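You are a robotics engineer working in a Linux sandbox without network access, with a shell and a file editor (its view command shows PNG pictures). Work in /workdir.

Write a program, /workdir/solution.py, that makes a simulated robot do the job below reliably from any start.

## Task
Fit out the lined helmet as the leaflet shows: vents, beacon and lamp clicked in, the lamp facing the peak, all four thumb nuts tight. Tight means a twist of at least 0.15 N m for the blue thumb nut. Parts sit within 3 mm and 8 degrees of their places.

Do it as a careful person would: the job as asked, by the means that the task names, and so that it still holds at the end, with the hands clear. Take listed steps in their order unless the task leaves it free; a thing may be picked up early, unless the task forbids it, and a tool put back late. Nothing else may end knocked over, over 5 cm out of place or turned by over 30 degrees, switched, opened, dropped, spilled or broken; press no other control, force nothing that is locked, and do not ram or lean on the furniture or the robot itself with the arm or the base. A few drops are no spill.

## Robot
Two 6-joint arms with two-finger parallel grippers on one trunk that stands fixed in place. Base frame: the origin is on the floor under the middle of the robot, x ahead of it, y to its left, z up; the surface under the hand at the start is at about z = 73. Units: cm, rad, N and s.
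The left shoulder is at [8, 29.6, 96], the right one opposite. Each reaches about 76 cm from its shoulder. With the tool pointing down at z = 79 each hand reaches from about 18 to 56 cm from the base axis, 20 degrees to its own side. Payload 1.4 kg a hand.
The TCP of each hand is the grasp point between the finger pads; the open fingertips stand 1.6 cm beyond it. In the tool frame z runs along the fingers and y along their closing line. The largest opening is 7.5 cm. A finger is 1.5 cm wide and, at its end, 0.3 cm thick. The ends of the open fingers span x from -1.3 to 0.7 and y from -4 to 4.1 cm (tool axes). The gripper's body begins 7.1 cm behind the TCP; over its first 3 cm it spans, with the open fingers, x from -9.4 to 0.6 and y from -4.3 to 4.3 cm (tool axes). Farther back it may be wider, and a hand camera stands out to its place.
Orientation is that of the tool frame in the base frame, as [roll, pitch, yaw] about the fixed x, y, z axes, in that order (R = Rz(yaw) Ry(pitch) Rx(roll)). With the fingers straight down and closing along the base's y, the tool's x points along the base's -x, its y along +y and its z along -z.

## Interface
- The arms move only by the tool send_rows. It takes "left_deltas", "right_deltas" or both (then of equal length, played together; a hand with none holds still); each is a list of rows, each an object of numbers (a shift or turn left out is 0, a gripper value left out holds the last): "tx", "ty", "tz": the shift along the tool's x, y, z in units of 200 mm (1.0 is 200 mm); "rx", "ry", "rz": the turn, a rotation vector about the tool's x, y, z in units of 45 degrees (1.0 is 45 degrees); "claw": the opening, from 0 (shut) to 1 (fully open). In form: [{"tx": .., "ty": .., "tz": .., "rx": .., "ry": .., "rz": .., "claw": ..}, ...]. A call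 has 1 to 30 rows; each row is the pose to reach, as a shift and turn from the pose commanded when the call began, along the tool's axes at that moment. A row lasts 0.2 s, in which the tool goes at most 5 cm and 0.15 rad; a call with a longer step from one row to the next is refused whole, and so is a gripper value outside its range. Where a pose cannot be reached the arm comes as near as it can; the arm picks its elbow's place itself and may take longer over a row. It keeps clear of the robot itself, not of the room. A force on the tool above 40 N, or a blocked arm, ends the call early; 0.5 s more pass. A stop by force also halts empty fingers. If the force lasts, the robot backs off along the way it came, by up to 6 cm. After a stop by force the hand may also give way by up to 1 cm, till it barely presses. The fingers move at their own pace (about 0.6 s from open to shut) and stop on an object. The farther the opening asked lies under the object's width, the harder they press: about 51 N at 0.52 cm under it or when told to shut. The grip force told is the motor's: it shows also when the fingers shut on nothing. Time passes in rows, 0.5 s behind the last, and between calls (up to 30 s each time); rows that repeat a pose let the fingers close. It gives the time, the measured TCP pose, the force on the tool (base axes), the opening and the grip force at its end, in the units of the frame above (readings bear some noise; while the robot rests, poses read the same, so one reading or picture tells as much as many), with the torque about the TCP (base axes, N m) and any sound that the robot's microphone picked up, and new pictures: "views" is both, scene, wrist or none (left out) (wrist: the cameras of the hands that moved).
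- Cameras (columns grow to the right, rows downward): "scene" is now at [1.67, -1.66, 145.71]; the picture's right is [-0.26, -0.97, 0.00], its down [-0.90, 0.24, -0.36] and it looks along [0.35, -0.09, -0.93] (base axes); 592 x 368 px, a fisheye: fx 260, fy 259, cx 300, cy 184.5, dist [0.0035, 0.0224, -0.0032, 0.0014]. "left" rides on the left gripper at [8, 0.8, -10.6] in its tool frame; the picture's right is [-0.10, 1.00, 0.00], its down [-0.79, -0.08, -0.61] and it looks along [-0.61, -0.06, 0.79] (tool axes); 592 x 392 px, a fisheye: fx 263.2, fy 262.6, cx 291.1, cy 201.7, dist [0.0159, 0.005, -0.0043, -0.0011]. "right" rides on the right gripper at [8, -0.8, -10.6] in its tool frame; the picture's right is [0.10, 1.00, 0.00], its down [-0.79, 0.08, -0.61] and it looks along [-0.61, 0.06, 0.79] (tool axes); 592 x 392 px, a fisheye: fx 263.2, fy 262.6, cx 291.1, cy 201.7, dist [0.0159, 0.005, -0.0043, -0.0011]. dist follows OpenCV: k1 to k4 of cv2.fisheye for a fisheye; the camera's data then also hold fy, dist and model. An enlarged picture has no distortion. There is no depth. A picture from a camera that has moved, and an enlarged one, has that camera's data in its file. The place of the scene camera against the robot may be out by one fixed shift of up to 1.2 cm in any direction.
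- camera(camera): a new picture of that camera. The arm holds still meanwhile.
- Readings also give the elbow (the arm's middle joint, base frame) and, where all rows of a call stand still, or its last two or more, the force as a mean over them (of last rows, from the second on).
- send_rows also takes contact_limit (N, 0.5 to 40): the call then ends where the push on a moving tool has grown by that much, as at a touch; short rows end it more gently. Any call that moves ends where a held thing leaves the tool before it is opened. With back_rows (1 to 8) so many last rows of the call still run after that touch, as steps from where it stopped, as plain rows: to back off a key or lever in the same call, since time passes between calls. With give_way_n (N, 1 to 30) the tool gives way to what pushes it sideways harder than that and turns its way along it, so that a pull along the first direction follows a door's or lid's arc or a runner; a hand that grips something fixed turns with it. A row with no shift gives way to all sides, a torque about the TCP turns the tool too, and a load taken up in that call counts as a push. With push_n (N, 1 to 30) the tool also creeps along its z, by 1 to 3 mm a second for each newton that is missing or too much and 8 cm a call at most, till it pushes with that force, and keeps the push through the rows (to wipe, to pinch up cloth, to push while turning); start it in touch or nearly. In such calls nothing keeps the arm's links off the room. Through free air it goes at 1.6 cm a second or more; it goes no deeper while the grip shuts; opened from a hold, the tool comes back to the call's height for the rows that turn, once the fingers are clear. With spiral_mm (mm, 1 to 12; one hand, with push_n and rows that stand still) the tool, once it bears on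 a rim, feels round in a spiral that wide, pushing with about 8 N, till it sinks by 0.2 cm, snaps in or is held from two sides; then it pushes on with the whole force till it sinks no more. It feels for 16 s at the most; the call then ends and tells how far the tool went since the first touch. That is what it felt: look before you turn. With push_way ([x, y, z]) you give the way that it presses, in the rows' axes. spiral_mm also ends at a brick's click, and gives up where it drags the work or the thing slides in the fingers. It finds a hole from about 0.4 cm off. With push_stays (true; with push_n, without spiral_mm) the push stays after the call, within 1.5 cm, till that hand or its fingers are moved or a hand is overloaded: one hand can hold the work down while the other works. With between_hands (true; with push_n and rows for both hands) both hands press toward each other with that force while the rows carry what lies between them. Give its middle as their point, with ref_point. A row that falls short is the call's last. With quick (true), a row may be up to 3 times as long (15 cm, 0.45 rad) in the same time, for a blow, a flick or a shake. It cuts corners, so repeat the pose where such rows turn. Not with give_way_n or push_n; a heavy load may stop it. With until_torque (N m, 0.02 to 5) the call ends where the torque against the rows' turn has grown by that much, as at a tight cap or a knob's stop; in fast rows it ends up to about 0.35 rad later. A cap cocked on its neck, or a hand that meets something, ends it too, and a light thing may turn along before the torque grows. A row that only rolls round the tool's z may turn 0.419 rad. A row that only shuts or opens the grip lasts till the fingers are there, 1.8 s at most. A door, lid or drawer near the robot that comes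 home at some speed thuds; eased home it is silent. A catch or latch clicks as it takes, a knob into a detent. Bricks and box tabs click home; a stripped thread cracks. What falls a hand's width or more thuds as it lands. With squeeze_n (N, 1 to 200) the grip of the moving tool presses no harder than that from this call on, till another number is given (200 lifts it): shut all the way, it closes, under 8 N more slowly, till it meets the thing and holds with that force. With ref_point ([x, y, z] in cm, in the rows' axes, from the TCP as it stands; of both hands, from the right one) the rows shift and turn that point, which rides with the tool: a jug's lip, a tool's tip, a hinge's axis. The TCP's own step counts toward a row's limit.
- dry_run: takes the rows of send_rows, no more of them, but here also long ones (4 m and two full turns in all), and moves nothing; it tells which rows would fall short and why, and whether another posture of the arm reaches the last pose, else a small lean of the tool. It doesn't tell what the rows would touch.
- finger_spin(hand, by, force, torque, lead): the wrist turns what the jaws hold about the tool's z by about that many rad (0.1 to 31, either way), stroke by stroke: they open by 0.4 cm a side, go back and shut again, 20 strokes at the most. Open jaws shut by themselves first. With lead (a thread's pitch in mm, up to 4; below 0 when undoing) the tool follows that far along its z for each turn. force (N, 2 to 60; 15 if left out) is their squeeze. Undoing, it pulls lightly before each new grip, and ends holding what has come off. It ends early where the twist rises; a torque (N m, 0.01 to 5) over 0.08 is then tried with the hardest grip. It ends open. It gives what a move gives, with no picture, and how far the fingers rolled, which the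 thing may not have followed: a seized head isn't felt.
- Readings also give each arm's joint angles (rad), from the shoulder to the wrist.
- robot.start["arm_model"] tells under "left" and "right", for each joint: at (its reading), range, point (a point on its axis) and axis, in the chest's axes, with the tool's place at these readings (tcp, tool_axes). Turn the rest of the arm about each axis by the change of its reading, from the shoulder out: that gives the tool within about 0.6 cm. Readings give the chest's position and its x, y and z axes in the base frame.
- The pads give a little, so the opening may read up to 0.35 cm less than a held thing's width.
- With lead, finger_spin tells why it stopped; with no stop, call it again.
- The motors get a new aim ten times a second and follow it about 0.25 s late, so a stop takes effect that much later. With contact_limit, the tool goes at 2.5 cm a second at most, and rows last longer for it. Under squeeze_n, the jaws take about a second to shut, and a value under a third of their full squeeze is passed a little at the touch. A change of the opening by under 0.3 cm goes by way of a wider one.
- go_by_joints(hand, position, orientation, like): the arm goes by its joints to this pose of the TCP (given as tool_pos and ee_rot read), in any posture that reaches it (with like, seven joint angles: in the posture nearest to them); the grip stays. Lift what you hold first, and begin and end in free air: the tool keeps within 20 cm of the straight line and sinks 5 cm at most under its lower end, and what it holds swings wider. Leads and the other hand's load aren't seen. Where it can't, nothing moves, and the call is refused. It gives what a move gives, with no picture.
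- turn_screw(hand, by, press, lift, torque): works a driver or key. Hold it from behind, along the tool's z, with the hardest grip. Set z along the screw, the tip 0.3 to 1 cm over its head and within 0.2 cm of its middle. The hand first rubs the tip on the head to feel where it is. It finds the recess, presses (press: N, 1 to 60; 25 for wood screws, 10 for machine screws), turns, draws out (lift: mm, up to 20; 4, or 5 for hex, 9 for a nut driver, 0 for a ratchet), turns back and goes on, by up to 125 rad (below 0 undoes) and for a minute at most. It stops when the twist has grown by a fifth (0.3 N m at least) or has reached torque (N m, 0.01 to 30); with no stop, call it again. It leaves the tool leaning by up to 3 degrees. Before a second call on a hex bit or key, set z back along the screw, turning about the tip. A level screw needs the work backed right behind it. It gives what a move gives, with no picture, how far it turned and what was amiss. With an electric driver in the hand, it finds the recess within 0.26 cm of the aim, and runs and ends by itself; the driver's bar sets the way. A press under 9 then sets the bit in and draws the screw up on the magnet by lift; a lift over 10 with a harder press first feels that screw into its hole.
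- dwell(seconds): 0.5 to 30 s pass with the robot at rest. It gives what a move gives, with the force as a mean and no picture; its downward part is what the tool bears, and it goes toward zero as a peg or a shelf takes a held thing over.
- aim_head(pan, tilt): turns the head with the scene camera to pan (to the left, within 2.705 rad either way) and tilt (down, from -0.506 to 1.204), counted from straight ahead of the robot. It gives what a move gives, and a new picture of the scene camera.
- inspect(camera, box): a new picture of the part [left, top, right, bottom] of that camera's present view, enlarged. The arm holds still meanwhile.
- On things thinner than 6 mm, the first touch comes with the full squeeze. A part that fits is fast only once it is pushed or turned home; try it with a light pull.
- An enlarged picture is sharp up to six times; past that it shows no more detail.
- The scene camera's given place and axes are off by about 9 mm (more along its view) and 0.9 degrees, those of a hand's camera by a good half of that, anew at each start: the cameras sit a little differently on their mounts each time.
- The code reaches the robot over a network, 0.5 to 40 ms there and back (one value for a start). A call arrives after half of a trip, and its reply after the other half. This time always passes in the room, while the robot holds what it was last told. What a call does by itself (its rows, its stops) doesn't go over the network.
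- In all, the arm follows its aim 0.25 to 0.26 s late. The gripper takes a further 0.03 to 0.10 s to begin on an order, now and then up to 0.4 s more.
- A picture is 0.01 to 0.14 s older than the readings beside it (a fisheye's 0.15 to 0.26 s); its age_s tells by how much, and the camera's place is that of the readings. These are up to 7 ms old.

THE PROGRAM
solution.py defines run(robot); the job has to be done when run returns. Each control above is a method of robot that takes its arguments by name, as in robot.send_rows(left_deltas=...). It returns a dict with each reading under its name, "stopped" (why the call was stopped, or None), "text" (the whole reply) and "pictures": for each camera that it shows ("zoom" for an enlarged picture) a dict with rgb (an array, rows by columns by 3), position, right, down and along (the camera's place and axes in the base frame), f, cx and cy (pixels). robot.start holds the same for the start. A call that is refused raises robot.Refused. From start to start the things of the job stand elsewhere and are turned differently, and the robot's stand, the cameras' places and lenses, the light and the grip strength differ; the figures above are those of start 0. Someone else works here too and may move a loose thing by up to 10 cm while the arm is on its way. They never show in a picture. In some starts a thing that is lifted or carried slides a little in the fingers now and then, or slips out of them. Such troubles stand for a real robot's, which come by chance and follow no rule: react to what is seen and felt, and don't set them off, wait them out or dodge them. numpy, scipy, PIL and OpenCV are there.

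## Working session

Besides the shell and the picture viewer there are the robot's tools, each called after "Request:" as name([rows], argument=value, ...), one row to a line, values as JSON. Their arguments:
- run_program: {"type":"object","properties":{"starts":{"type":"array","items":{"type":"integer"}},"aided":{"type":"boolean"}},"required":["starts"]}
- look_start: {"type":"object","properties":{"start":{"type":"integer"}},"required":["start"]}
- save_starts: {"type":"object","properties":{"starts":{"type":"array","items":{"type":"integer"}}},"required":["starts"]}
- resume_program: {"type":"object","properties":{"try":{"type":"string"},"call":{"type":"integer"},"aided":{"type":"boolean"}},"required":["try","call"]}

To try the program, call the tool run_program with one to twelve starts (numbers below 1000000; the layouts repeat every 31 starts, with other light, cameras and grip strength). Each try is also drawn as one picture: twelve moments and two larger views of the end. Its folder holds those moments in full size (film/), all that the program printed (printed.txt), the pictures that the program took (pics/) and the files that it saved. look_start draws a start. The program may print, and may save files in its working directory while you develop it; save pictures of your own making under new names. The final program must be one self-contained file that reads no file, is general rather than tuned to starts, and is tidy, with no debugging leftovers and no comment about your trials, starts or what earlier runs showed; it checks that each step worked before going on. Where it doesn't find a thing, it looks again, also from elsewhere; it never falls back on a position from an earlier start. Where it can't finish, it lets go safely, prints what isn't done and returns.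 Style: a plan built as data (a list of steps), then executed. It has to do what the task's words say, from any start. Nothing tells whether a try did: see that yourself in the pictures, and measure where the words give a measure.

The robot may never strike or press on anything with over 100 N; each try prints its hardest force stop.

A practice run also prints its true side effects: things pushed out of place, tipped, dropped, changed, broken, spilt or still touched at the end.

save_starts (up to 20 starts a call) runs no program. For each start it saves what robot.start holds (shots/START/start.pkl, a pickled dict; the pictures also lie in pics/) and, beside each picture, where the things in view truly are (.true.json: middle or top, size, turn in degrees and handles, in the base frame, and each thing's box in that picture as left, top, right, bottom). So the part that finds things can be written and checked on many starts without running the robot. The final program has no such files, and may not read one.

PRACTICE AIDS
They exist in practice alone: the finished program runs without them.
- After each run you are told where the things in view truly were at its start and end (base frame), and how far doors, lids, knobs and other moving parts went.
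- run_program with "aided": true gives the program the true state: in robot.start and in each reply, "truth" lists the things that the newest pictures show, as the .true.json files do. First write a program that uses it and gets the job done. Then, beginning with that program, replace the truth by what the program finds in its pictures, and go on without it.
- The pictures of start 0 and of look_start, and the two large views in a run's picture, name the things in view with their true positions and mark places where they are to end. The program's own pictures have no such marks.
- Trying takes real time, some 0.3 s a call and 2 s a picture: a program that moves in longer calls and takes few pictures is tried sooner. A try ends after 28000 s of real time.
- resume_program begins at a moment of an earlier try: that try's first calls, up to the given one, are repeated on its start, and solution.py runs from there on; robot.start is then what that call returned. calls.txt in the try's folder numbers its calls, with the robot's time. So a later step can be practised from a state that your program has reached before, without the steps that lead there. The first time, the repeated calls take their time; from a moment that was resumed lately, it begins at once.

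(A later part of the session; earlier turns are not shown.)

```bash
cd /workdir && cat src/f_bench.py; cat tools/off.py; cat /tmp/a.py
```

```text
# ---------------------------------------------------------------------------- finding things

def seek(picture, image, points, weights, guess, spread):
    """The pose near a guess at which weighted points gather the most of an image."""
    best = np.zeros((1, 6))
    for stage in range(9):
        count, width = (4000, 1) if stage < 3 else (2000, 0.9 * 0.68 ** stage)
        around = best[RANDOM.integers(len(best), size=count)] * (stage >= 3)
        steps = np.r_[best, around + RANDOM.normal(size=(count, 6)) * spread * width]
        pixels = picture.project(carry(nudged(guess, steps), points)).astype(np.float32)
        scores = cv2.remap(image.astype(np.float32), pixels, None, cv2.INTER_LINEAR) @ weights
        best = steps[np.argsort(-scores)[:120 - 13 * stage]]
    return nudged(guess, best[0]), scores.max() / weights[weights > 0].sum()


def seek_sheet(picture, image, corners, guess, spread):
    """Finds a rectangle that stands out in an image."""
    points, shares = [], np.linspace(0.1, 0.9, 6)[:, None]
    for start, end, onward in zip(corners, np.roll(corners, -1, 0), np.roll(corners, -2, 0)):
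        points += [start + (end - start) * shares + unit(onward - end) * inset for inset in (0.6, -0.6, 3, -3)]
    return seek(picture, image, np.concatenate(points), np.tile(np.repeat([1, -1], 6), 8), guess, spread)


def fit_helmet(picture, guess, fitted, spread, blockers=(), **options):
    """Fits the helmet with those of its parts that have no play. The spread holds for its crown."""
    parts = [solid.moved(thing.frame) for thing in fitted if thing.kind.is_round for solid in thing.kind.vivid]
    shape = moved(HELMET + parts, pose(-CROWN))
    blockers = [*blockers, *(thing.hull.moved(guess) for thing in fitted if not thing.kind.is_round)]
    fit = fit_edges(shape, guess @ pose(CROWN), picture, spread, blockers=blockers, **options)
    return Fit(fit.frame @ pose(-CROWN), fit.support, fit.edges)


def refind_helmet(picture, guess, fitted, spread, blockers=()):
    """Fits the helmet, from ever farther starts as long as the picture bears the fit out poorly."""
    best = fit_helmet(picture, guess, fitted, spread, blockers)
    for count in range(40):
        if best.support > 0.72 - 0.15 * (count > 6) or best.edges < 25:
            break
        step = RANDOM.normal(0, (0.3, 0.3, 0, 0, 0, 0.03)) * min(0.7 + count / 10, 2)
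        other = fit_helmet(picture, nudged(guess, step), fitted, np.multiply(spread, (3, 3, 1, 1, 1, 4)), blockers)
        best = other if other.support > best.support + 0.08 else best
    return best


def levelled(helmet):
    """The helmet's pose, set flat on the board."""
    return pose(carry(helmet, CROWN) * (1, 1, 0), rot(rotvec(helmet[:3, :3]) * Z))


def seek_helmet(picture, guess, spread, blockers=()):
    """Finds the bare helmet by the bright rings of its sockets."""
    grey = picture.rgb.min(2).astype(np.float32)
    ridges = np.clip(cv2.GaussianBlur(grey, (0, 0), 1.5) - cv2.GaussianBlur(grey, (0, 0), 4), -20, 30)
    points = np.concatenate([circle(12) * ring + (x, y, 0) for x, y, ring in SOCKETS])
    crown, _ = seek(picture, cv2.GaussianBlur(ridges, (0, 0), 1), points, np.ones(len(points)),
                    guess @ pose(CROWN), spread)
    return fit_helmet(picture, crown @ pose(-CROWN), [], [2] * 3 + [0.1] * 3, blockers, reaches=(0.2, 0.15, 0.1, 0.05))


def camera_pose(data):
    left, _, right = np.linalg.svd(np.array([data["right"], data["down"], data["along"]], float).T)
    return pose(data["position"], left @ right)


def floor_under(points):
    """The height of the table, the board or a holder under points; beside the table it is far down."""
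    return np.max([np.where(((points > low) & (points < high))[..., :2].all(-1), high[2], -99)
                   for low, high in (solid.bounds for solid in SURFACES)], 0)


def over_floors(eye, ray, height):
    """The points of a ray that are at some height over the bench or over the helmet's crown."""
    points = []
    for low, high in (solid.bounds for solid in FLOORS):
        point = eye + ray * (high[2] + height - eye[2]) / min(ray[2], -0.05)
        if ((point > low) & (point < high))[:2].all() and floor_under(point + 0.6 * circle(4)).min() <= high[2]:
            points.append(point)
    return [point for point in points if point[2] < eye[2]]


def grounded(kind, frame, eye):
    """The pose of a part on the bench, slid along the line of sight till it touches."""
    way = unit(eye - frame[:3, 3])
    for _ in range(3):
        gap = clearances(SURFACES, carry(frame, kind.points), 0).min()
        frame = shifted(frame, -way * gap * (gap < 3))
    return frame


def likely_turns(patch, turns, count):
    """Those turns of a part whose outlines match best, no two of them alike, with their scores."""
    chosen = []
    for score, turn in sorted(((patch.match(turn)[0], turn) for turn in turns), key=lambda entry: -entry[0]):
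        if len(chosen) < count and all(patch.kind.difference(turn, other) > 25 * DEG for _, other in chosen):
            chosen.append((score, turn))
    return chosen


def locate(kind, picture, point, search, blockers, expected=np.eye(3)):
    """Finds how a loose part lies near a point. In doubt it is taken to be tilted as expected."""
    patch, blockers = Patch(picture, kind, point, search, blockers), [*blockers, *SURFACES[1:]]
    guesses = [(*guess, 0.012) for guess in [(0.9, expected), *likely_turns(patch, kind.resting, 8)]]
    guesses += [(*guess, 0.15) for turns in kind.leaning for guess in likely_turns(patch, turns, 1)]
    enough, results = max(guess[0] for guess in guesses[1:]) - 0.12, []

    def weigh(middle, turn, play):
        fit = fit_edges(moved(kind.shape, pose(-kind.middle)), pose(middle, turn), picture,
                        (2, 2, 0.4, play, play, 0.3), blockers=blockers,
                        reaches=(0.12 * kind.radius + 0.1, 0.25, 0.15, 0.1, 0.05))
        frame = fit.frame @ pose(-kind.middle)
        score = patch.match(frame[:3, :3])[0]
        unsteady = ramp(norm(rotvec(kind.topple(frame[:3, :3]))), 2 * DEG, 8 * DEG)
        is_propped = np.ptp(floor_under(middle + kind.radius * circle(8)).clip(0)) > 0
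        is_expected = frame[:3, 2] @ expected[:, 2] > 0.9
        merit = (fit.support + 0.15 * np.log(1 + fit.support * fit.edges) + 2 * score + 0.1 * is_expected
                 + likeness(moved(kind.shape, frame), picture, blockers) - unsteady * (0.08 if is_propped else 0.2))
        support = fit.support * ramp(fit.edges, 0, 10 * kind.radius) * ramp(score, 0.4, 0.7)
        results.append((merit, Fit(frame, support, fit.edges)))
        return max(results, key=lambda result: result[0])[1]

    for _, turn, play in (guess for guess in guesses if guess[0] > enough):
        turn, _, ray = patch.climb(turn, [Z])
        height = carry(kind.lying(turn, np.zeros(3)), kind.middle)[2]
        middles = [middle for middle in over_floors(picture.eye, ray, height) if abs(middle[2] - point[2]) < 5]
        for middle in middles or [picture.eye + patch.range * ray]:
            best = weigh(middle, turn, play)
    return weigh(carry(best.frame, kind.middle), best.frame[:3, :3], 0.15)


def spots(picture, kind, blockers):
    """Points where a picture shows enough of a part's colour, the largest first."""
    shade = tone(cv2.GaussianBlur(picture.rgb, (0, 0), 1.2), kind.colour)
    level = 0.5
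    if kind.colour == "white":
        board = product(np.linspace(*BOARD_X, 8), np.linspace(*BOARD_Y, 20), [BOARD_TOP])
        pixels = picture.project(np.array(list(board)))
        columns, rows = pixels[picture.shows(pixels)].astype(int).T
        level = np.percentile(shade[rows, columns] if len(rows) > 20 else shade, 60) + 0.6
    mask = cv2.morphologyEx((shade > level).astype(np.uint8), cv2.MORPH_CLOSE, np.ones((5, 5), np.uint8))
    thickness, found = cv2.distanceTransform(np.pad(mask, 1), cv2.DIST_L2, 5)[1:-1, 1:-1].copy(), []
    for _ in range(150):
        _, thickest, _, pixel = cv2.minMaxLoc(thickness)
        if thickest < 2:
            break
        ray = picture.rays(np.array(pixel))
        free, blot = first_hits(blockers, picture.eye, ray[None])[1][0], 1.5 * thickest + 3
        for point in over_floors(picture.eye, ray, 1.2):
            scale = picture.scale(point)
            blot = max(blot, min(kind.radius, 3) * scale)
            in_view = free > norm(point - picture.eye) + (1 if point[2] < SOCKET_HEIGHT else -2)
            if in_view and min(0.16 * kind.radius, 1) < thickest / scale < 1.3 * kind.radius:
                found.append(point)
        cv2.circle(thickness, pixel, int(blot), 0, -1)
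    return found


class Bench:
    """What is known of the workplace: where the robot stands, what lies about and what is fitted."""

    def __init__(self, robot):
        self.robot = robot
        self.arms = [Arm(robot, "left"), Arm(robot, "right")]
        self.helmet, self.leaflet = np.eye(4), None
        self.loose, self.fitted = [], []
        self.overview = self.stand = None
        self.misses = 0

    def lying_about(self, kind):
        return [thing for thing in self.loose if thing.kind is kind]

    def fitted_at(self, seat):
        return next((thing for thing in self.fitted if norm((thing.frame - seat.frame)[:3, 3]) < 0.7), None)

    @contextmanager
    def without(self, thing):
        """Leaves a fitted part out of account for a while."""
        self.fitted.remove(thing)
        try:
            yield
        finally:
            self.fitted.append(thing)

    def tall_things(self, but=None):
        shape = HELMET + [solid for thing in self.fitted if thing is not but for solid in thing.shape]
        return moved([solid for solid in shape if not solid.is_mark], self.helmet) + [self.leaflet]

    def screens(self, arm=None, tool=None, opening=WIDE_OPEN):
        """What may hide things from the scene camera, or from a hand's camera now or with the tool at a pose."""
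        if arm is None:
            return [*self.tall_things(), SHELF.moved(self.stand)]
        hand = arm.hand(arm.tool, arm.opening) if tool is None else arm.hand(tool, opening)
        return [*self.tall_things(), SHELF.moved(shifted(arm.stand, (0.8, 0, 0.4))), *hand]

    def others(self, thing):
        return [other.hull for other in self.loose if other is not thing]

    def obstacles(self, arm, but=None, parked=False):
        others = [other.body(PARKED if parked else other.joints) for other in self.arms if other.name != arm.name]
        loose = [solid for thing in self.loose if thing is not but for solid in thing.shape]
        return SURFACES + PEGS + WALLS + moved(TRUNK, arm.stand) + self.tall_things(but) + others + loose

    def park(self, but=None):
        for arm in self.arms:
            if arm is not but and np.abs(arm.joints - PARKED).max() > 0.05:
                arm.travel(PARKED, self.obstacles(arm) if self.leaflet else [])

    def look(self, points, least=45):
        """An enlarged picture from the scene camera."""
        return zoom(self.robot, "scene", self.overview, points, least)

    def find_helmet(self):
        """Finds the board, the helmet on it and the leaflet, and so sets up the bench frame."""
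        corners = np.array([(x, y, BOARD_TOP) for x, y in zip(np.repeat(BOARD_X, 2), (*BOARD_Y, *BOARD_Y[::-1]))])
        for pan, tilt in ((0, 1.05), (0.15, 0.95), (-0.15, 1.15), (0.4, 0.9), (-0.4, 0.9)):
            data = self.robot.aim_head(pan=pan, tilt=tilt)["pictures"]["scene"]
            self.robot.dwell(seconds=0.5)
            data = self.robot.camera(camera="scene")["pictures"]["scene"]
            view = self.overview = Picture(data, camera_pose(data))
            board, _ = seek_sheet(view, tone(view.rgb, "green"), corners, pose((47, 0, 73)), (8, 8, 0.5, 0, 0, 0.1))
            fit = seek_helmet(self.look(carry(board, CROWN + 11 * circle(8))), board, (0.6, 0.6, 0.6, 0.01, 0.01, 0.02))
            if fit.support > 0.6:
                break
        else:
            raise Trouble("the helmet is not to be seen")
        view.frame = inv(fit.frame) @ view.frame
        self.stand = pose(CROWN) @ inv(pose(carry(fit.frame, CROWN), levelled(fit.frame)[:3, :3]))
        for arm in self.arms:
            arm.stand = self.stand
        white = tone(view.rgb, "white")
        white = ramp(white, *np.percentile(white, (50, 97)))
        self.leaflet = LEAFLET.moved(seek_sheet(view, white, LEAFLET_FACE, pose((32, -26, 0)), (5, 6, 0, 0, 0, 0.2))[0])

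    def track_helmet(self):
        """Finds the helmet anew, for it has some play between its pegs, and notes which parts are still on it."""
        picture = self.look(CROWN + 11 * circle(8))
        fit = refind_helmet(picture, self.helmet, self.fitted, (0.3, 0.3, 0.02, 0.001, 0.001, 0.03))
        if fit.support < 0.3:
            raise Trouble("the helmet is not seen in its place")
        self.helmet = levelled(fit.frame)
        for thing in [thing for thing in self.fitted if thing.kind.colour != "white"]:
            if is_gone(Thing(thing.kind, fit.frame @ thing.frame), picture, self.tall_things(thing), 0.5):
                self.fitted.remove(thing)

    def heed_pops(self):
        """Counts those clicked parts as loose again that a hand was nearest to when a pop was heard."""
        for arm in self.arms:
            while arm.pops:
                way = carry(inv(self.helmet), arm.pops.pop())
                gaps = {thing: norm(way - thing.middle, axis=1).min() for thing in self.fitted
                        if thing.kind in (VENT, BEACON, LAMP)}
                for thing, gap in gaps.items():
                    thing.is_fast &= gap > min(gaps.values()) + 1.5

    def missing(self, kind):
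        held = [arm.load for arm in self.arms if arm.load]
        return KIT[kind] - sum(thing.kind is kind for thing in self.loose + self.fitted + held)

    def survey(self, regions, arm=None):
        """Brings the list of loose parts up to date, by the scene camera or by a hand's."""
        look, blockers = (arm or self).look, self.screens(arm)
        pictures = [look(region) for region in regions]
        self.loose = [thing for thing in self.loose if not any(is_gone(thing, view, blockers) for view in pictures)]
        placed = [Thing(thing.kind, self.helmet @ thing.frame) for thing in self.fitted]
        for kind in filter(self.missing, KIT):
            found = []
            for point in (point for picture in pictures for point in spots(picture, kind, blockers)):
                sure = [thing for support, thing in found if support > 0.7]
                known = [thing for thing in self.loose + placed + sure if thing.kind.colour == kind.colour]
                if len(sure) < self.missing(kind) and not any(thing.touches(point) for thing in known):
                    close = look(ball(point, 1.6 * kind.radius))
                    fit = locate(kind, close, point, 0.7 * kind.radius, blockers)
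                    frame = grounded(kind, fit.frame, close.eye)
                    found.append((fit.support, Thing(kind, frame, arm is None and fit.support > 0.7)))
            for support, thing in sorted(found, key=lambda entry: -entry[0]):
                apart = [other.middle - thing.middle for other in self.loose + placed if other.kind is kind]
                is_new = all(norm(np.cross(way, unit(thing.middle - close.eye))) > 0.7 * kind.radius for way in apart)
                is_on_bench = floor_under(thing.middle + 2 * (support < 0.7) * circle(4)).min() >= 0
                if support > 0.45 and is_new and is_on_bench and self.missing(kind):
                    self.loose.append(thing)


def in_sight(picture, thing, blockers):
    rim = thing.middle + min(0.7 * thing.kind.radius, 1.3) * circle(6)
    return visible(picture, np.r_[rim, rim + Z], blockers).all()


def is_gone(thing, picture, blockers, least=0.75):
    """Whether a picture shows the place of a part without it."""
    return (in_sight(picture, thing, blockers)
            and Patch(picture, thing.kind, thing.middle, 0.5, blockers).match(thing.frame[:3, :3])[0] < least)


def look_round(bench):
    """Takes in the bench from the head."""
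    bench.park()
    if bench.leaflet is None:
        bench.find_helmet()
    else:
        bench.track_helmet()
    bench.survey([list(product((-22, 30), (y - 24, y + 24), [0])) for y in (-38, -2, 34)])


def visible(picture, points, blockers):
    ways = points - picture.eye
    is_free = first_hits(blockers, picture.eye, unit(ways))[1] > norm(ways, axis=1)
    return is_free & picture.shows(picture.project(points), 15)


def search(bench, kinds=KIT):
    """Looks for missing parts from the head, then with the hands where the head cannot see, then everywhere."""
    look_round(bench)
    points = np.array(list(product(np.arange(TABLE_X[0] + 1, 34, 2), np.arange(-55, 56, 2), [0.5])))
    points = points[clearances([HELMET[0], bench.leaflet], points + Z, 0) > 0.7]
    hidden = ~visible(bench.overview, points, bench.screens())
    for unseen in (points[hidden], points[::5]):
        for _ in range(6):
            if not any(map(bench.missing, kinds)):
                return
            if not len(unseen):
                break
            target = max(unseen, key=lambda point: (norm(unseen - point, axis=1) < 10).sum())
            near, views = norm(unseen - target, axis=1) < 18, []
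            for arm in bench.arms:
                for q in viewpoints(arm, target, bench.obstacles(arm, parked=True), (22, 42), 3)[0][:150]:
                    tool = arm.tool_at(q)
                    seen = near & visible(Picture(arm.lens, tool @ arm.mount), unseen, bench.screens(arm, tool))
                    views.append((seen.sum(), arm, q, seen))
            count, arm, q, seen = max(views, key=lambda view: view[0], default=(0, None, None, None))
            if count:
                bench.park(but=arm)
                arm.go(arm.tool_at(q), bench.obstacles(arm), WIDE_OPEN)
                bench.survey([(unseen[seen, None] + 3 * circle(4)).reshape(-1, 3)], arm)
            unseen = unseen[~(seen if count else near)]


def viewpoints(arm, target, obstacles, distances, room, count=3000):
    """Joint angles, chosen at random, at which the hand's camera looks at a point past the fingertips."""
    turns = (about(Z, RANDOM.uniform(0, 360, count)) @ about(Y, RANDOM.uniform(125, 215, count))
             @ about(X, RANDOM.uniform(-45, 45, count)))
    sight = arm.mount[:3, :3] @ unit(np.array([0, -0.33, 1]))
    ahead = arm.mount[:3, 3] + np.outer(RANDOM.uniform(*distances, count), sight)
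    tools = pose(target - np.einsum("nij,nj->ni", turns, ahead), turns)
    q, slack = arm.solve(tools)
    steep = -(turns @ sight)[:, 2]
    q, steep = q[slack > 0.15], steep[slack > 0.15]
    free = arm.room(q, WIDE_OPEN, obstacles, room + 1) > room
    return q[free], steep[free]


import sys,glob,pickle,time; sys.path.insert(0,'/workdir/tools')
exec(compile(''.join(open(f).read() for f in sorted(glob.glob('/workdir/src/[a-z]_*.py'))),'/workdir/solution.py','exec'))
from mont import mont
np.set_printoptions(suppress=True,precision=2,linewidth=200,legacy='1.25')
class Fake: start=pickle.load(open('/workdir/shots/0/start.pkl','rb'))
def restore(path,robot=None):
    K={k.name:k for k in (VENT,BEACON,NUT,LAMP,RAIL,PEAK)}
    class U(pickle.Unpickler):
        def persistent_load(s,n): return robot if n=='robot' else globals()[n[6:]] if n.startswith('class ') else K[n]
    return U(open(path,'rb')).load()[0]
def pit(T): return round(np.arctan2(-T[2,0],-T[2,2])/DEG)
import json,re
def pic(run,call,frame=np.eye(4)):
    C=[int(l.split()[0]) for l in open(f'/workdir/runs/{run}/calls.txt') if l.strip().endswith('inspect')]
    F=sorted(glob.glob(f'/workdir/runs/{run}/pics/*_zoom.png'),key=lambda f:int(f.split('/')[-1].split('_')[0])); assert len(C)==len(F),(len(C),len(F))
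    f=F[C.index(call)]; d=json.load(open(f[:-3]+'json')); d['rgb']=cv2.imread(f)[...,::-1]; return Picture(d,frame)
def cks(run): return sorted(int(re.findall(r'ck(\d+)',f)[0]) for f in glob.glob(f'/workdir/runs/{run}/ck*.pkl'))
def ck(run,call=0): return restore(f"/workdir/runs/{run}/ck{max([c for c in cks(run) if c<=call] or cks(run)[:1])}.pkl")

Arm.pops=[]; Arm.shunned=[]; Bench.misses=0
def view(run,call,k,load=None):
    "bench, arm k with its joints at the inspect call, and that picture"
    bench,_=ck(run,call); arm=bench.arms[k]; C={c[0]:c for c in pickle.load(open(f'/workdir/runs/{run}/calls.pkl','rb'))}; m=call
    while 'left_width' not in C[m][2]: m-=1
    arm.note({**C[m][2],'text':''}); arm.load=load
    return bench,arm,pic(run,call,arm.camera)
def dd(s): return np.r_[s[:3],s[3:]/DEG]
exec(open('/workdir/tools/hard.py').read())
def cs():
    yield from cases()
    b,_=ck('025_start168',183); yield 168,b,min(b.lying_about(NUT),key=lambda t:t.middle[1])
for n,(s,b,t) in enumerate(cs()):
    if n%2!=int(sys.argv[1]): continue
    o=[]; t0=time.time(); m=t.middle; hands=[(a,None) for a in b.arms]
    if take_costs(b,t)<3.5: continue
    else:
        sh=ways_out(b,t); c=plan_shove(b,t,sh,hands).cost; o.append(f'bare {c:.1f}')
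        if c>2:
            e=rake_costs(b,t,sh); tr=plan_chain(b,b.lying_about(RAIL)[0],e); o.append(f'RAKE {e[e<99]} chain {tr.cost:.1f} {tr.is_last}')
            a,g=divmod(e.argmin(),len(e)//2)
            if e.min()<c-1: hands=[(b.arms[a],Thing(RAIL,inv(grasps(RAIL)[0][g,0])))]
        for i in range(10):
            v=plan_shove(b,t,sh,hands)
            if v.cost>99: break
            o.append(f'{v.arm.name[0]}{v.way[:2]*v.length}c{v.cost:.1f}t{angle(v.tool[:3,2],-Z)/DEG:.0f}'); t.frame=shifted(t.frame,v.way*v.length)
            sh=[(c,s_) for c,s_ in ways_out(b,t) if unit(s_)@v.way>-.6]
    print(s,t.kind.name,m[:2],*o,f'take {take_costs(b,t)[0]:.1f} all {plan_seating(b,t,seat_of(t.kind)).cost:.1f}',f'{time.time()-t0:.0f}s',flush=True)
```

```bash
cd /workdir && cat tools/lg.sh tools/sum.sh; cat dev/dbg.py | head -120
```

```text
#!/bin/bash
# lg.sh 018_start4 [regex] [from] [to]
awk -v a=${3:-0} -v b=${4:-99999} '{n=substr($1,2)+0; if($1!~/^\[/)n=m; m=n; if(n>=a&&n<=b)print}' /workdir/runs/$1/log.txt | grep -E "${2:-PRINT|STOP|CRASH|STROKE|END|calib|FIN|thud|reach}" | sed -E 's/ t[0-9]+ c[0-9]+\]/]/; s/ +/ /g; s/\[ /[/g; s/ \]/]/g; s/([ [-])0\.([0-9])/\1.\2/g; s/thumb nut/nut/g' | cut -c1-${W:-200}
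for d in runs/$1_*; do echo "== ${d#runs/} snaps $(grep -c "heard: snap" $d/log.txt) "; grep -E "PRINT|REPRESS|STOP|CRASH|pop|thud|slid|slip" $d/log.txt | sed -E 's/ t[0-9]+ c[0-9]+//; s/; the commanded pose.*//' | cut -c1-150 | awk '{k=$0; sub(/^\[[0-9]+\]/,"",k); if(k!=p) print; p=k}' | head -${2:-12}; done
import time, pickle, traceback, sys
cv2.setNumThreads(1)
np.set_printoptions(suppress=True,precision=2,linewidth=200,legacy='1.25')
_LOG=open('log.txt','w'); _N=[0,0,0.]; _T0=time.process_time()
def log(*a): print(f'[{_N[1]} t{_N[2]:.0f} c{time.process_time()-_T0:.0f}]',*a,file=_LOG,flush=True)
_CALLS=[]; _ARMS=[]
class Spy:
    def __init__(s,r): s._r=r; s.start=r.start; s.Refused=r.Refused; s.last=r.start; s.truth=r.start.get('truth')
    def __getattr__(s,n):
        def f(**kw):
            x=getattr(s._r,n)(**kw); _N[1]+=1; _N[2]=x.get('t',_N[2]); s.last=x
            _CALLS.append((_N[1],n,{k:v for k,v in x.items() if k not in ('pictures','text','truth')},[a.aim for a in _ARMS],[a.load and a.load.kind.name for a in _ARMS]))
            if x.get('truth'): s.truth=x['truth']
            if x.get('stopped'): log('STOP',x['stopped'])
            extra=[l for l in x['text'].split('\n') if any(w in l.lower() for w in ('sound','click','thud','leant','crack','heard','reach','slid','slip'))]
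            if extra: log('TEXT',extra)
            return x
        return f
def overlay(p,shape,T,name,blockers=(),size=400):
    P,n,a,b,_f=outline(moved(shape,T),p,blockers)
    if len(P)<3: im=cv2.resize(p.rgb,(size,size))
    else:
        u=p.project(P); c=(u.min(0)+u.max(0))/2; k=size/(np.ptp(u,axis=0).max()*1.3+30)
        im=cv2.warpAffine(p.rgb,np.c_[np.eye(2)*k,size/2-k*c],(size,size),flags=cv2.INTER_CUBIC)
        for x in (u-c)*k+size/2: cv2.circle(im,tuple(int(v) for v in (x*8).round()),7,(0,255,0),-1,cv2.LINE_AA,3)
    cv2.putText(im,f'{_N[0]} {name}',(4,14),0,.5,(255,0,255),1); cv2.imwrite(f'o{_N[0]:03d}.jpg',im[:,:,::-1]); _N[0]+=1; return f'o{_N[0]-1}'
def wrap(name):
    def deco(g):
        if '.' in name: c,m=name.split('.'); c=globals()[c]; f=getattr(c,m); setattr(c,m,lambda *a,**k:g(f,*a,**k))
        else: f=globals()[name]; globals()[name]=lambda *a,**k:g(f,*a,**k)
    return deco
def desc(kind,T): return f"{kind.name} {carry(T,kind.middle)} tilt {angle(T[:3,2],Z)/DEG:.0f} yaw {np.arctan2(T[1,0],T[0,0])/DEG:.0f}"
def dd(s): return np.r_[s[:3],s[3:]/DEG]
@wrap('locate')
def _(f,kind,picture,point,search,blockers,*a):
    r=f(kind,picture,point,search,blockers,*a); log('locate',desc(kind,r.frame),f'sup {r.support:.2f} n{r.edges}',overlay(picture,kind.shape,r.frame,f'{kind.name} {r.support:.2f}',blockers)); return r
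@wrap('is_gone')
def _(f,thing,picture,blockers,least=.75):
    r=f(thing,picture,blockers,least)
    if in_sight(picture,thing,blockers): log(' still',thing.kind.name,thing.middle,least,round(Patch(picture, thing.kind, thing.middle, 0.5, blockers).match(thing.frame[:3, :3])[0],2),'GONE' if r else '')
    return r
@wrap('plan_shove')
def _(f,bench,thing,shifts,hands):
    r=f(bench,thing,shifts,hands); log('SHOVE?',desc(thing.kind,thing.frame),[(a.name[0],bool(l)) for a,l in hands],*[np.r_[s[:2],c] for c,s in shifts[:2]],*([r.arm.name,r.way*r.length,'z',r.tool[:3,2]] if r.cost<99 else []),f'cost {r.cost:.1f}'); return r
_SH=[0]
@wrap('shove')
def _(f,bench,thing,push,leeway):
    _SH[0]=(bench,thing)
    try: f(bench,thing,push,leeway)
    finally: _SH[0]=0
@wrap('Arm.glide')
def _(f,arm,goal,*a,**k):
    f(arm,goal,*a,**k)
    if _SH[0]:
        bench,thing=_SH[0]; log(' SHOVING',dd(step_between(goal,arm.tool)),'F',arm.wrench[:3],f's{_N[1]}')
        if SHOVE_PICS: n=_N[1]; cv2.imwrite(f's{n}.jpg',np.hstack([cv2.resize(c.look(ball(thing.middle,7)).rgb,(400,400)) for c in (arm,bench)])[...,::-1])
SHOVE_PICS=False
@wrap('search')
def _(f,bench,kinds=KIT):
    log('SEARCH',[k.name for k in kinds if bench.missing(k)]); return f(bench,kinds)
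@wrap('vantage')
def _(f,bench,arm,thing,tool,opening):
    r=f(bench,arm,thing,tool,opening)
    if r is tool or norm(r-tool)>1e-6: log(' vantage','NONE' if r is tool else dd(step_between(tool,r)))
    return r
@wrap('fetch')
def _(f,bench,*a):
    save((bench,_STEP[0])); return f(bench,*a)
_STEP=[0]
@wrap('seek_helmet')
def _(f,picture,guess,spread,blockers=()):
    r=f(picture,guess,spread,blockers); log('seek_helmet',dd(step_between(guess@pose(CROWN),r.frame@pose(CROWN))),f'sup {r.support:.2f} n{r.edges}',overlay(picture,HELMET,r.frame,f'helmet {r.support:.2f}',blockers)); return r
@wrap('Calibration.learn')
def _(f,c,seen,true):
    f(c,seen,true); r=c.misfit(c.errors)[39:].reshape(-1,3)*.1
    if len(seen): log('learn',c.arm.name,np.mean(true,0),'err',np.mean(seen,0)-np.mean(true,0),'after',r[-len(seen):].mean(0),'rms',r.std().round(3))
@wrap('plan_chain')
def _(f,bench,thing,*a,**k):
    r=f(bench,thing,*a,**k)
    if np.isinf(r.cost): log('PLAN none',desc(thing.kind,thing.frame)); return r
    T=thing.frame@r.grasp; U=r.target@r.grasp; pit=lambda T:np.arctan2(-T[2,0],-T[2,2])/DEG
    log('PLAN',desc(thing.kind,thing.frame),r.arm.name,f'w{r.width} cost {r.cost:.1f} pitch {pit(T):.0f}->{pit(U):.0f}','seat' if r.is_last else 'REST',desc(thing.kind,r.target)); return r
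@wrap('refit')
def _(f,thing,picture,spread,blockers,axes=np.eye(3),start=None):
    r=f(thing,picture,spread,blockers,axes,start); m=pose(thing.kind.middle); log(' refit',dd(np.kron(np.eye(2),axes.T)@step_between(thing.frame@m,r.frame@m)),f'sup {r.support:.2f} n{r.edges}',overlay(picture,thing.kind.shape,r.frame,f'refit {r.support:.2f}',blockers)); return r
@wrap('refind_helmet')
def _(f,picture,guess,fitted,spread,blockers=()):
    r=f(picture,guess,fitted,spread,blockers)
    log(' helmet',dd(step_between(guess@pose(CROWN),r.frame@pose(CROWN))),f'sup {r.support:.2f} n{r.edges}',overlay(picture,HELMET+[s for t in fitted for s in t.shape],r.frame,f'helmet {r.support:.2f}',blockers))
    return r
@wrap('offset')
def _(f,b,a,t):
    r=f(b,a,t); log(' offset',r,'F',a.wrench[:3]); return r
@wrap('Arm.inch')
def _(f,arm,point,shift,joints):
    p=carry(inv(arm.tool),point); r=f(arm,point,shift,joints); log(' inch',np.array(shift),'got',carry(arm.tool,p)-point); return r
@wrap('Arm.grip')
def _(f,arm,*a,**k):
    r=f(arm,*a,**k)
    if not _TW: log(' grip',np.round(a,1),k,arm.opening)
_TW=[]
@wrap('Arm.twist')
def _(f,arm):
    r=f(arm)
    if _TW[-1][0]!=_N[1]: _TW.append((_N[1],r,arm.side,arm.joints,arm.aim,arm.wrench,arm.opening))
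    return r
@wrap('measure')
def _(f,b,a,thing,*spread):
    r=f(b,a,thing,*spread); log('measure',thing.kind.name,r[0][:3,3],f'tilt {angle(r[0][:3,2],Z)/DEG:.0f}','tw',' '.join(f'{100*t[1]:.0f}' for t in _TW[measure.k:])); measure.k=len(_TW); return r
measure.k=0
@wrap('bear_down')
def _(f,arm,way,forces):
    t=arm.tool; f(arm,way,forces); log('BEAR',way,'got',dd(step_between(t,arm.tool)),'pitch',round(np.arctan2(-t[2,0],-t[2,2])/DEG),'snap' in arm.heard)
@wrap('plan_hold')
def _(f,*a):
    log('REPRESS'); return f(*a)
@wrap('plan_stroke')
def _(f,*a):
    arm,S=f(*a); log('STROKE',arm.name,(len(S)-1)*7.5,'pitch',round(np.arctan2(-S[0,2,0],-S[0,2,2])/DEG)); return arm,S
@wrap('tighten')
```

```bash
cd /workdir && W=150 tools/lg.sh 026_start199 | head -90
```

```text
[107] STEP bring every part within reach
[264] TEXT ['heard: thud']
[265] TEXT ['heard: thud']
[567] PRINT screw the rail's rear nut tight: no hand can take the nut
[611] PRINT screw the rail's rear nut tight: no hand can take the nut
[664] PRINT screw the rail's rear nut tight: no hand can take the nut
[720] PRINT screw the rail's rear nut tight: no hand can take the nut
[720] PRINT NOT DONE screw the rail's rear nut tight
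[770] PRINT screw the rail's front nut tight: no hand can take the nut
[825] PRINT screw the rail's front nut tight: no hand can take the nut
[983] PRINT screw the rail's front nut tight: no hand can take the nut
[1152] PRINT screw the rail's front nut tight: no hand can take the nut
[1152] PRINT NOT DONE screw the rail's front nut tight
[1263] PRINT screw the peak's far nut tight: no hand can take the nut
[1323] PRINT screw the peak's far nut tight: no hand can take the nut
[1376] PRINT screw the peak's far nut tight: no hand can take the nut
[1431] PRINT screw the peak's far nut tight: no hand can take the nut
[1431] PRINT NOT DONE screw the peak's far nut tight
[1485] PRINT screw the peak's near nut tight: no hand can take the nut
[1542] PRINT screw the peak's near nut tight: no hand can take the nut
[1596] PRINT screw the peak's near nut tight: no hand can take the nut
[1647] PRINT screw the peak's near nut tight: no hand can take the nut
[1647] PRINT NOT DONE screw the peak's near nut tight
[1699] FIN
```

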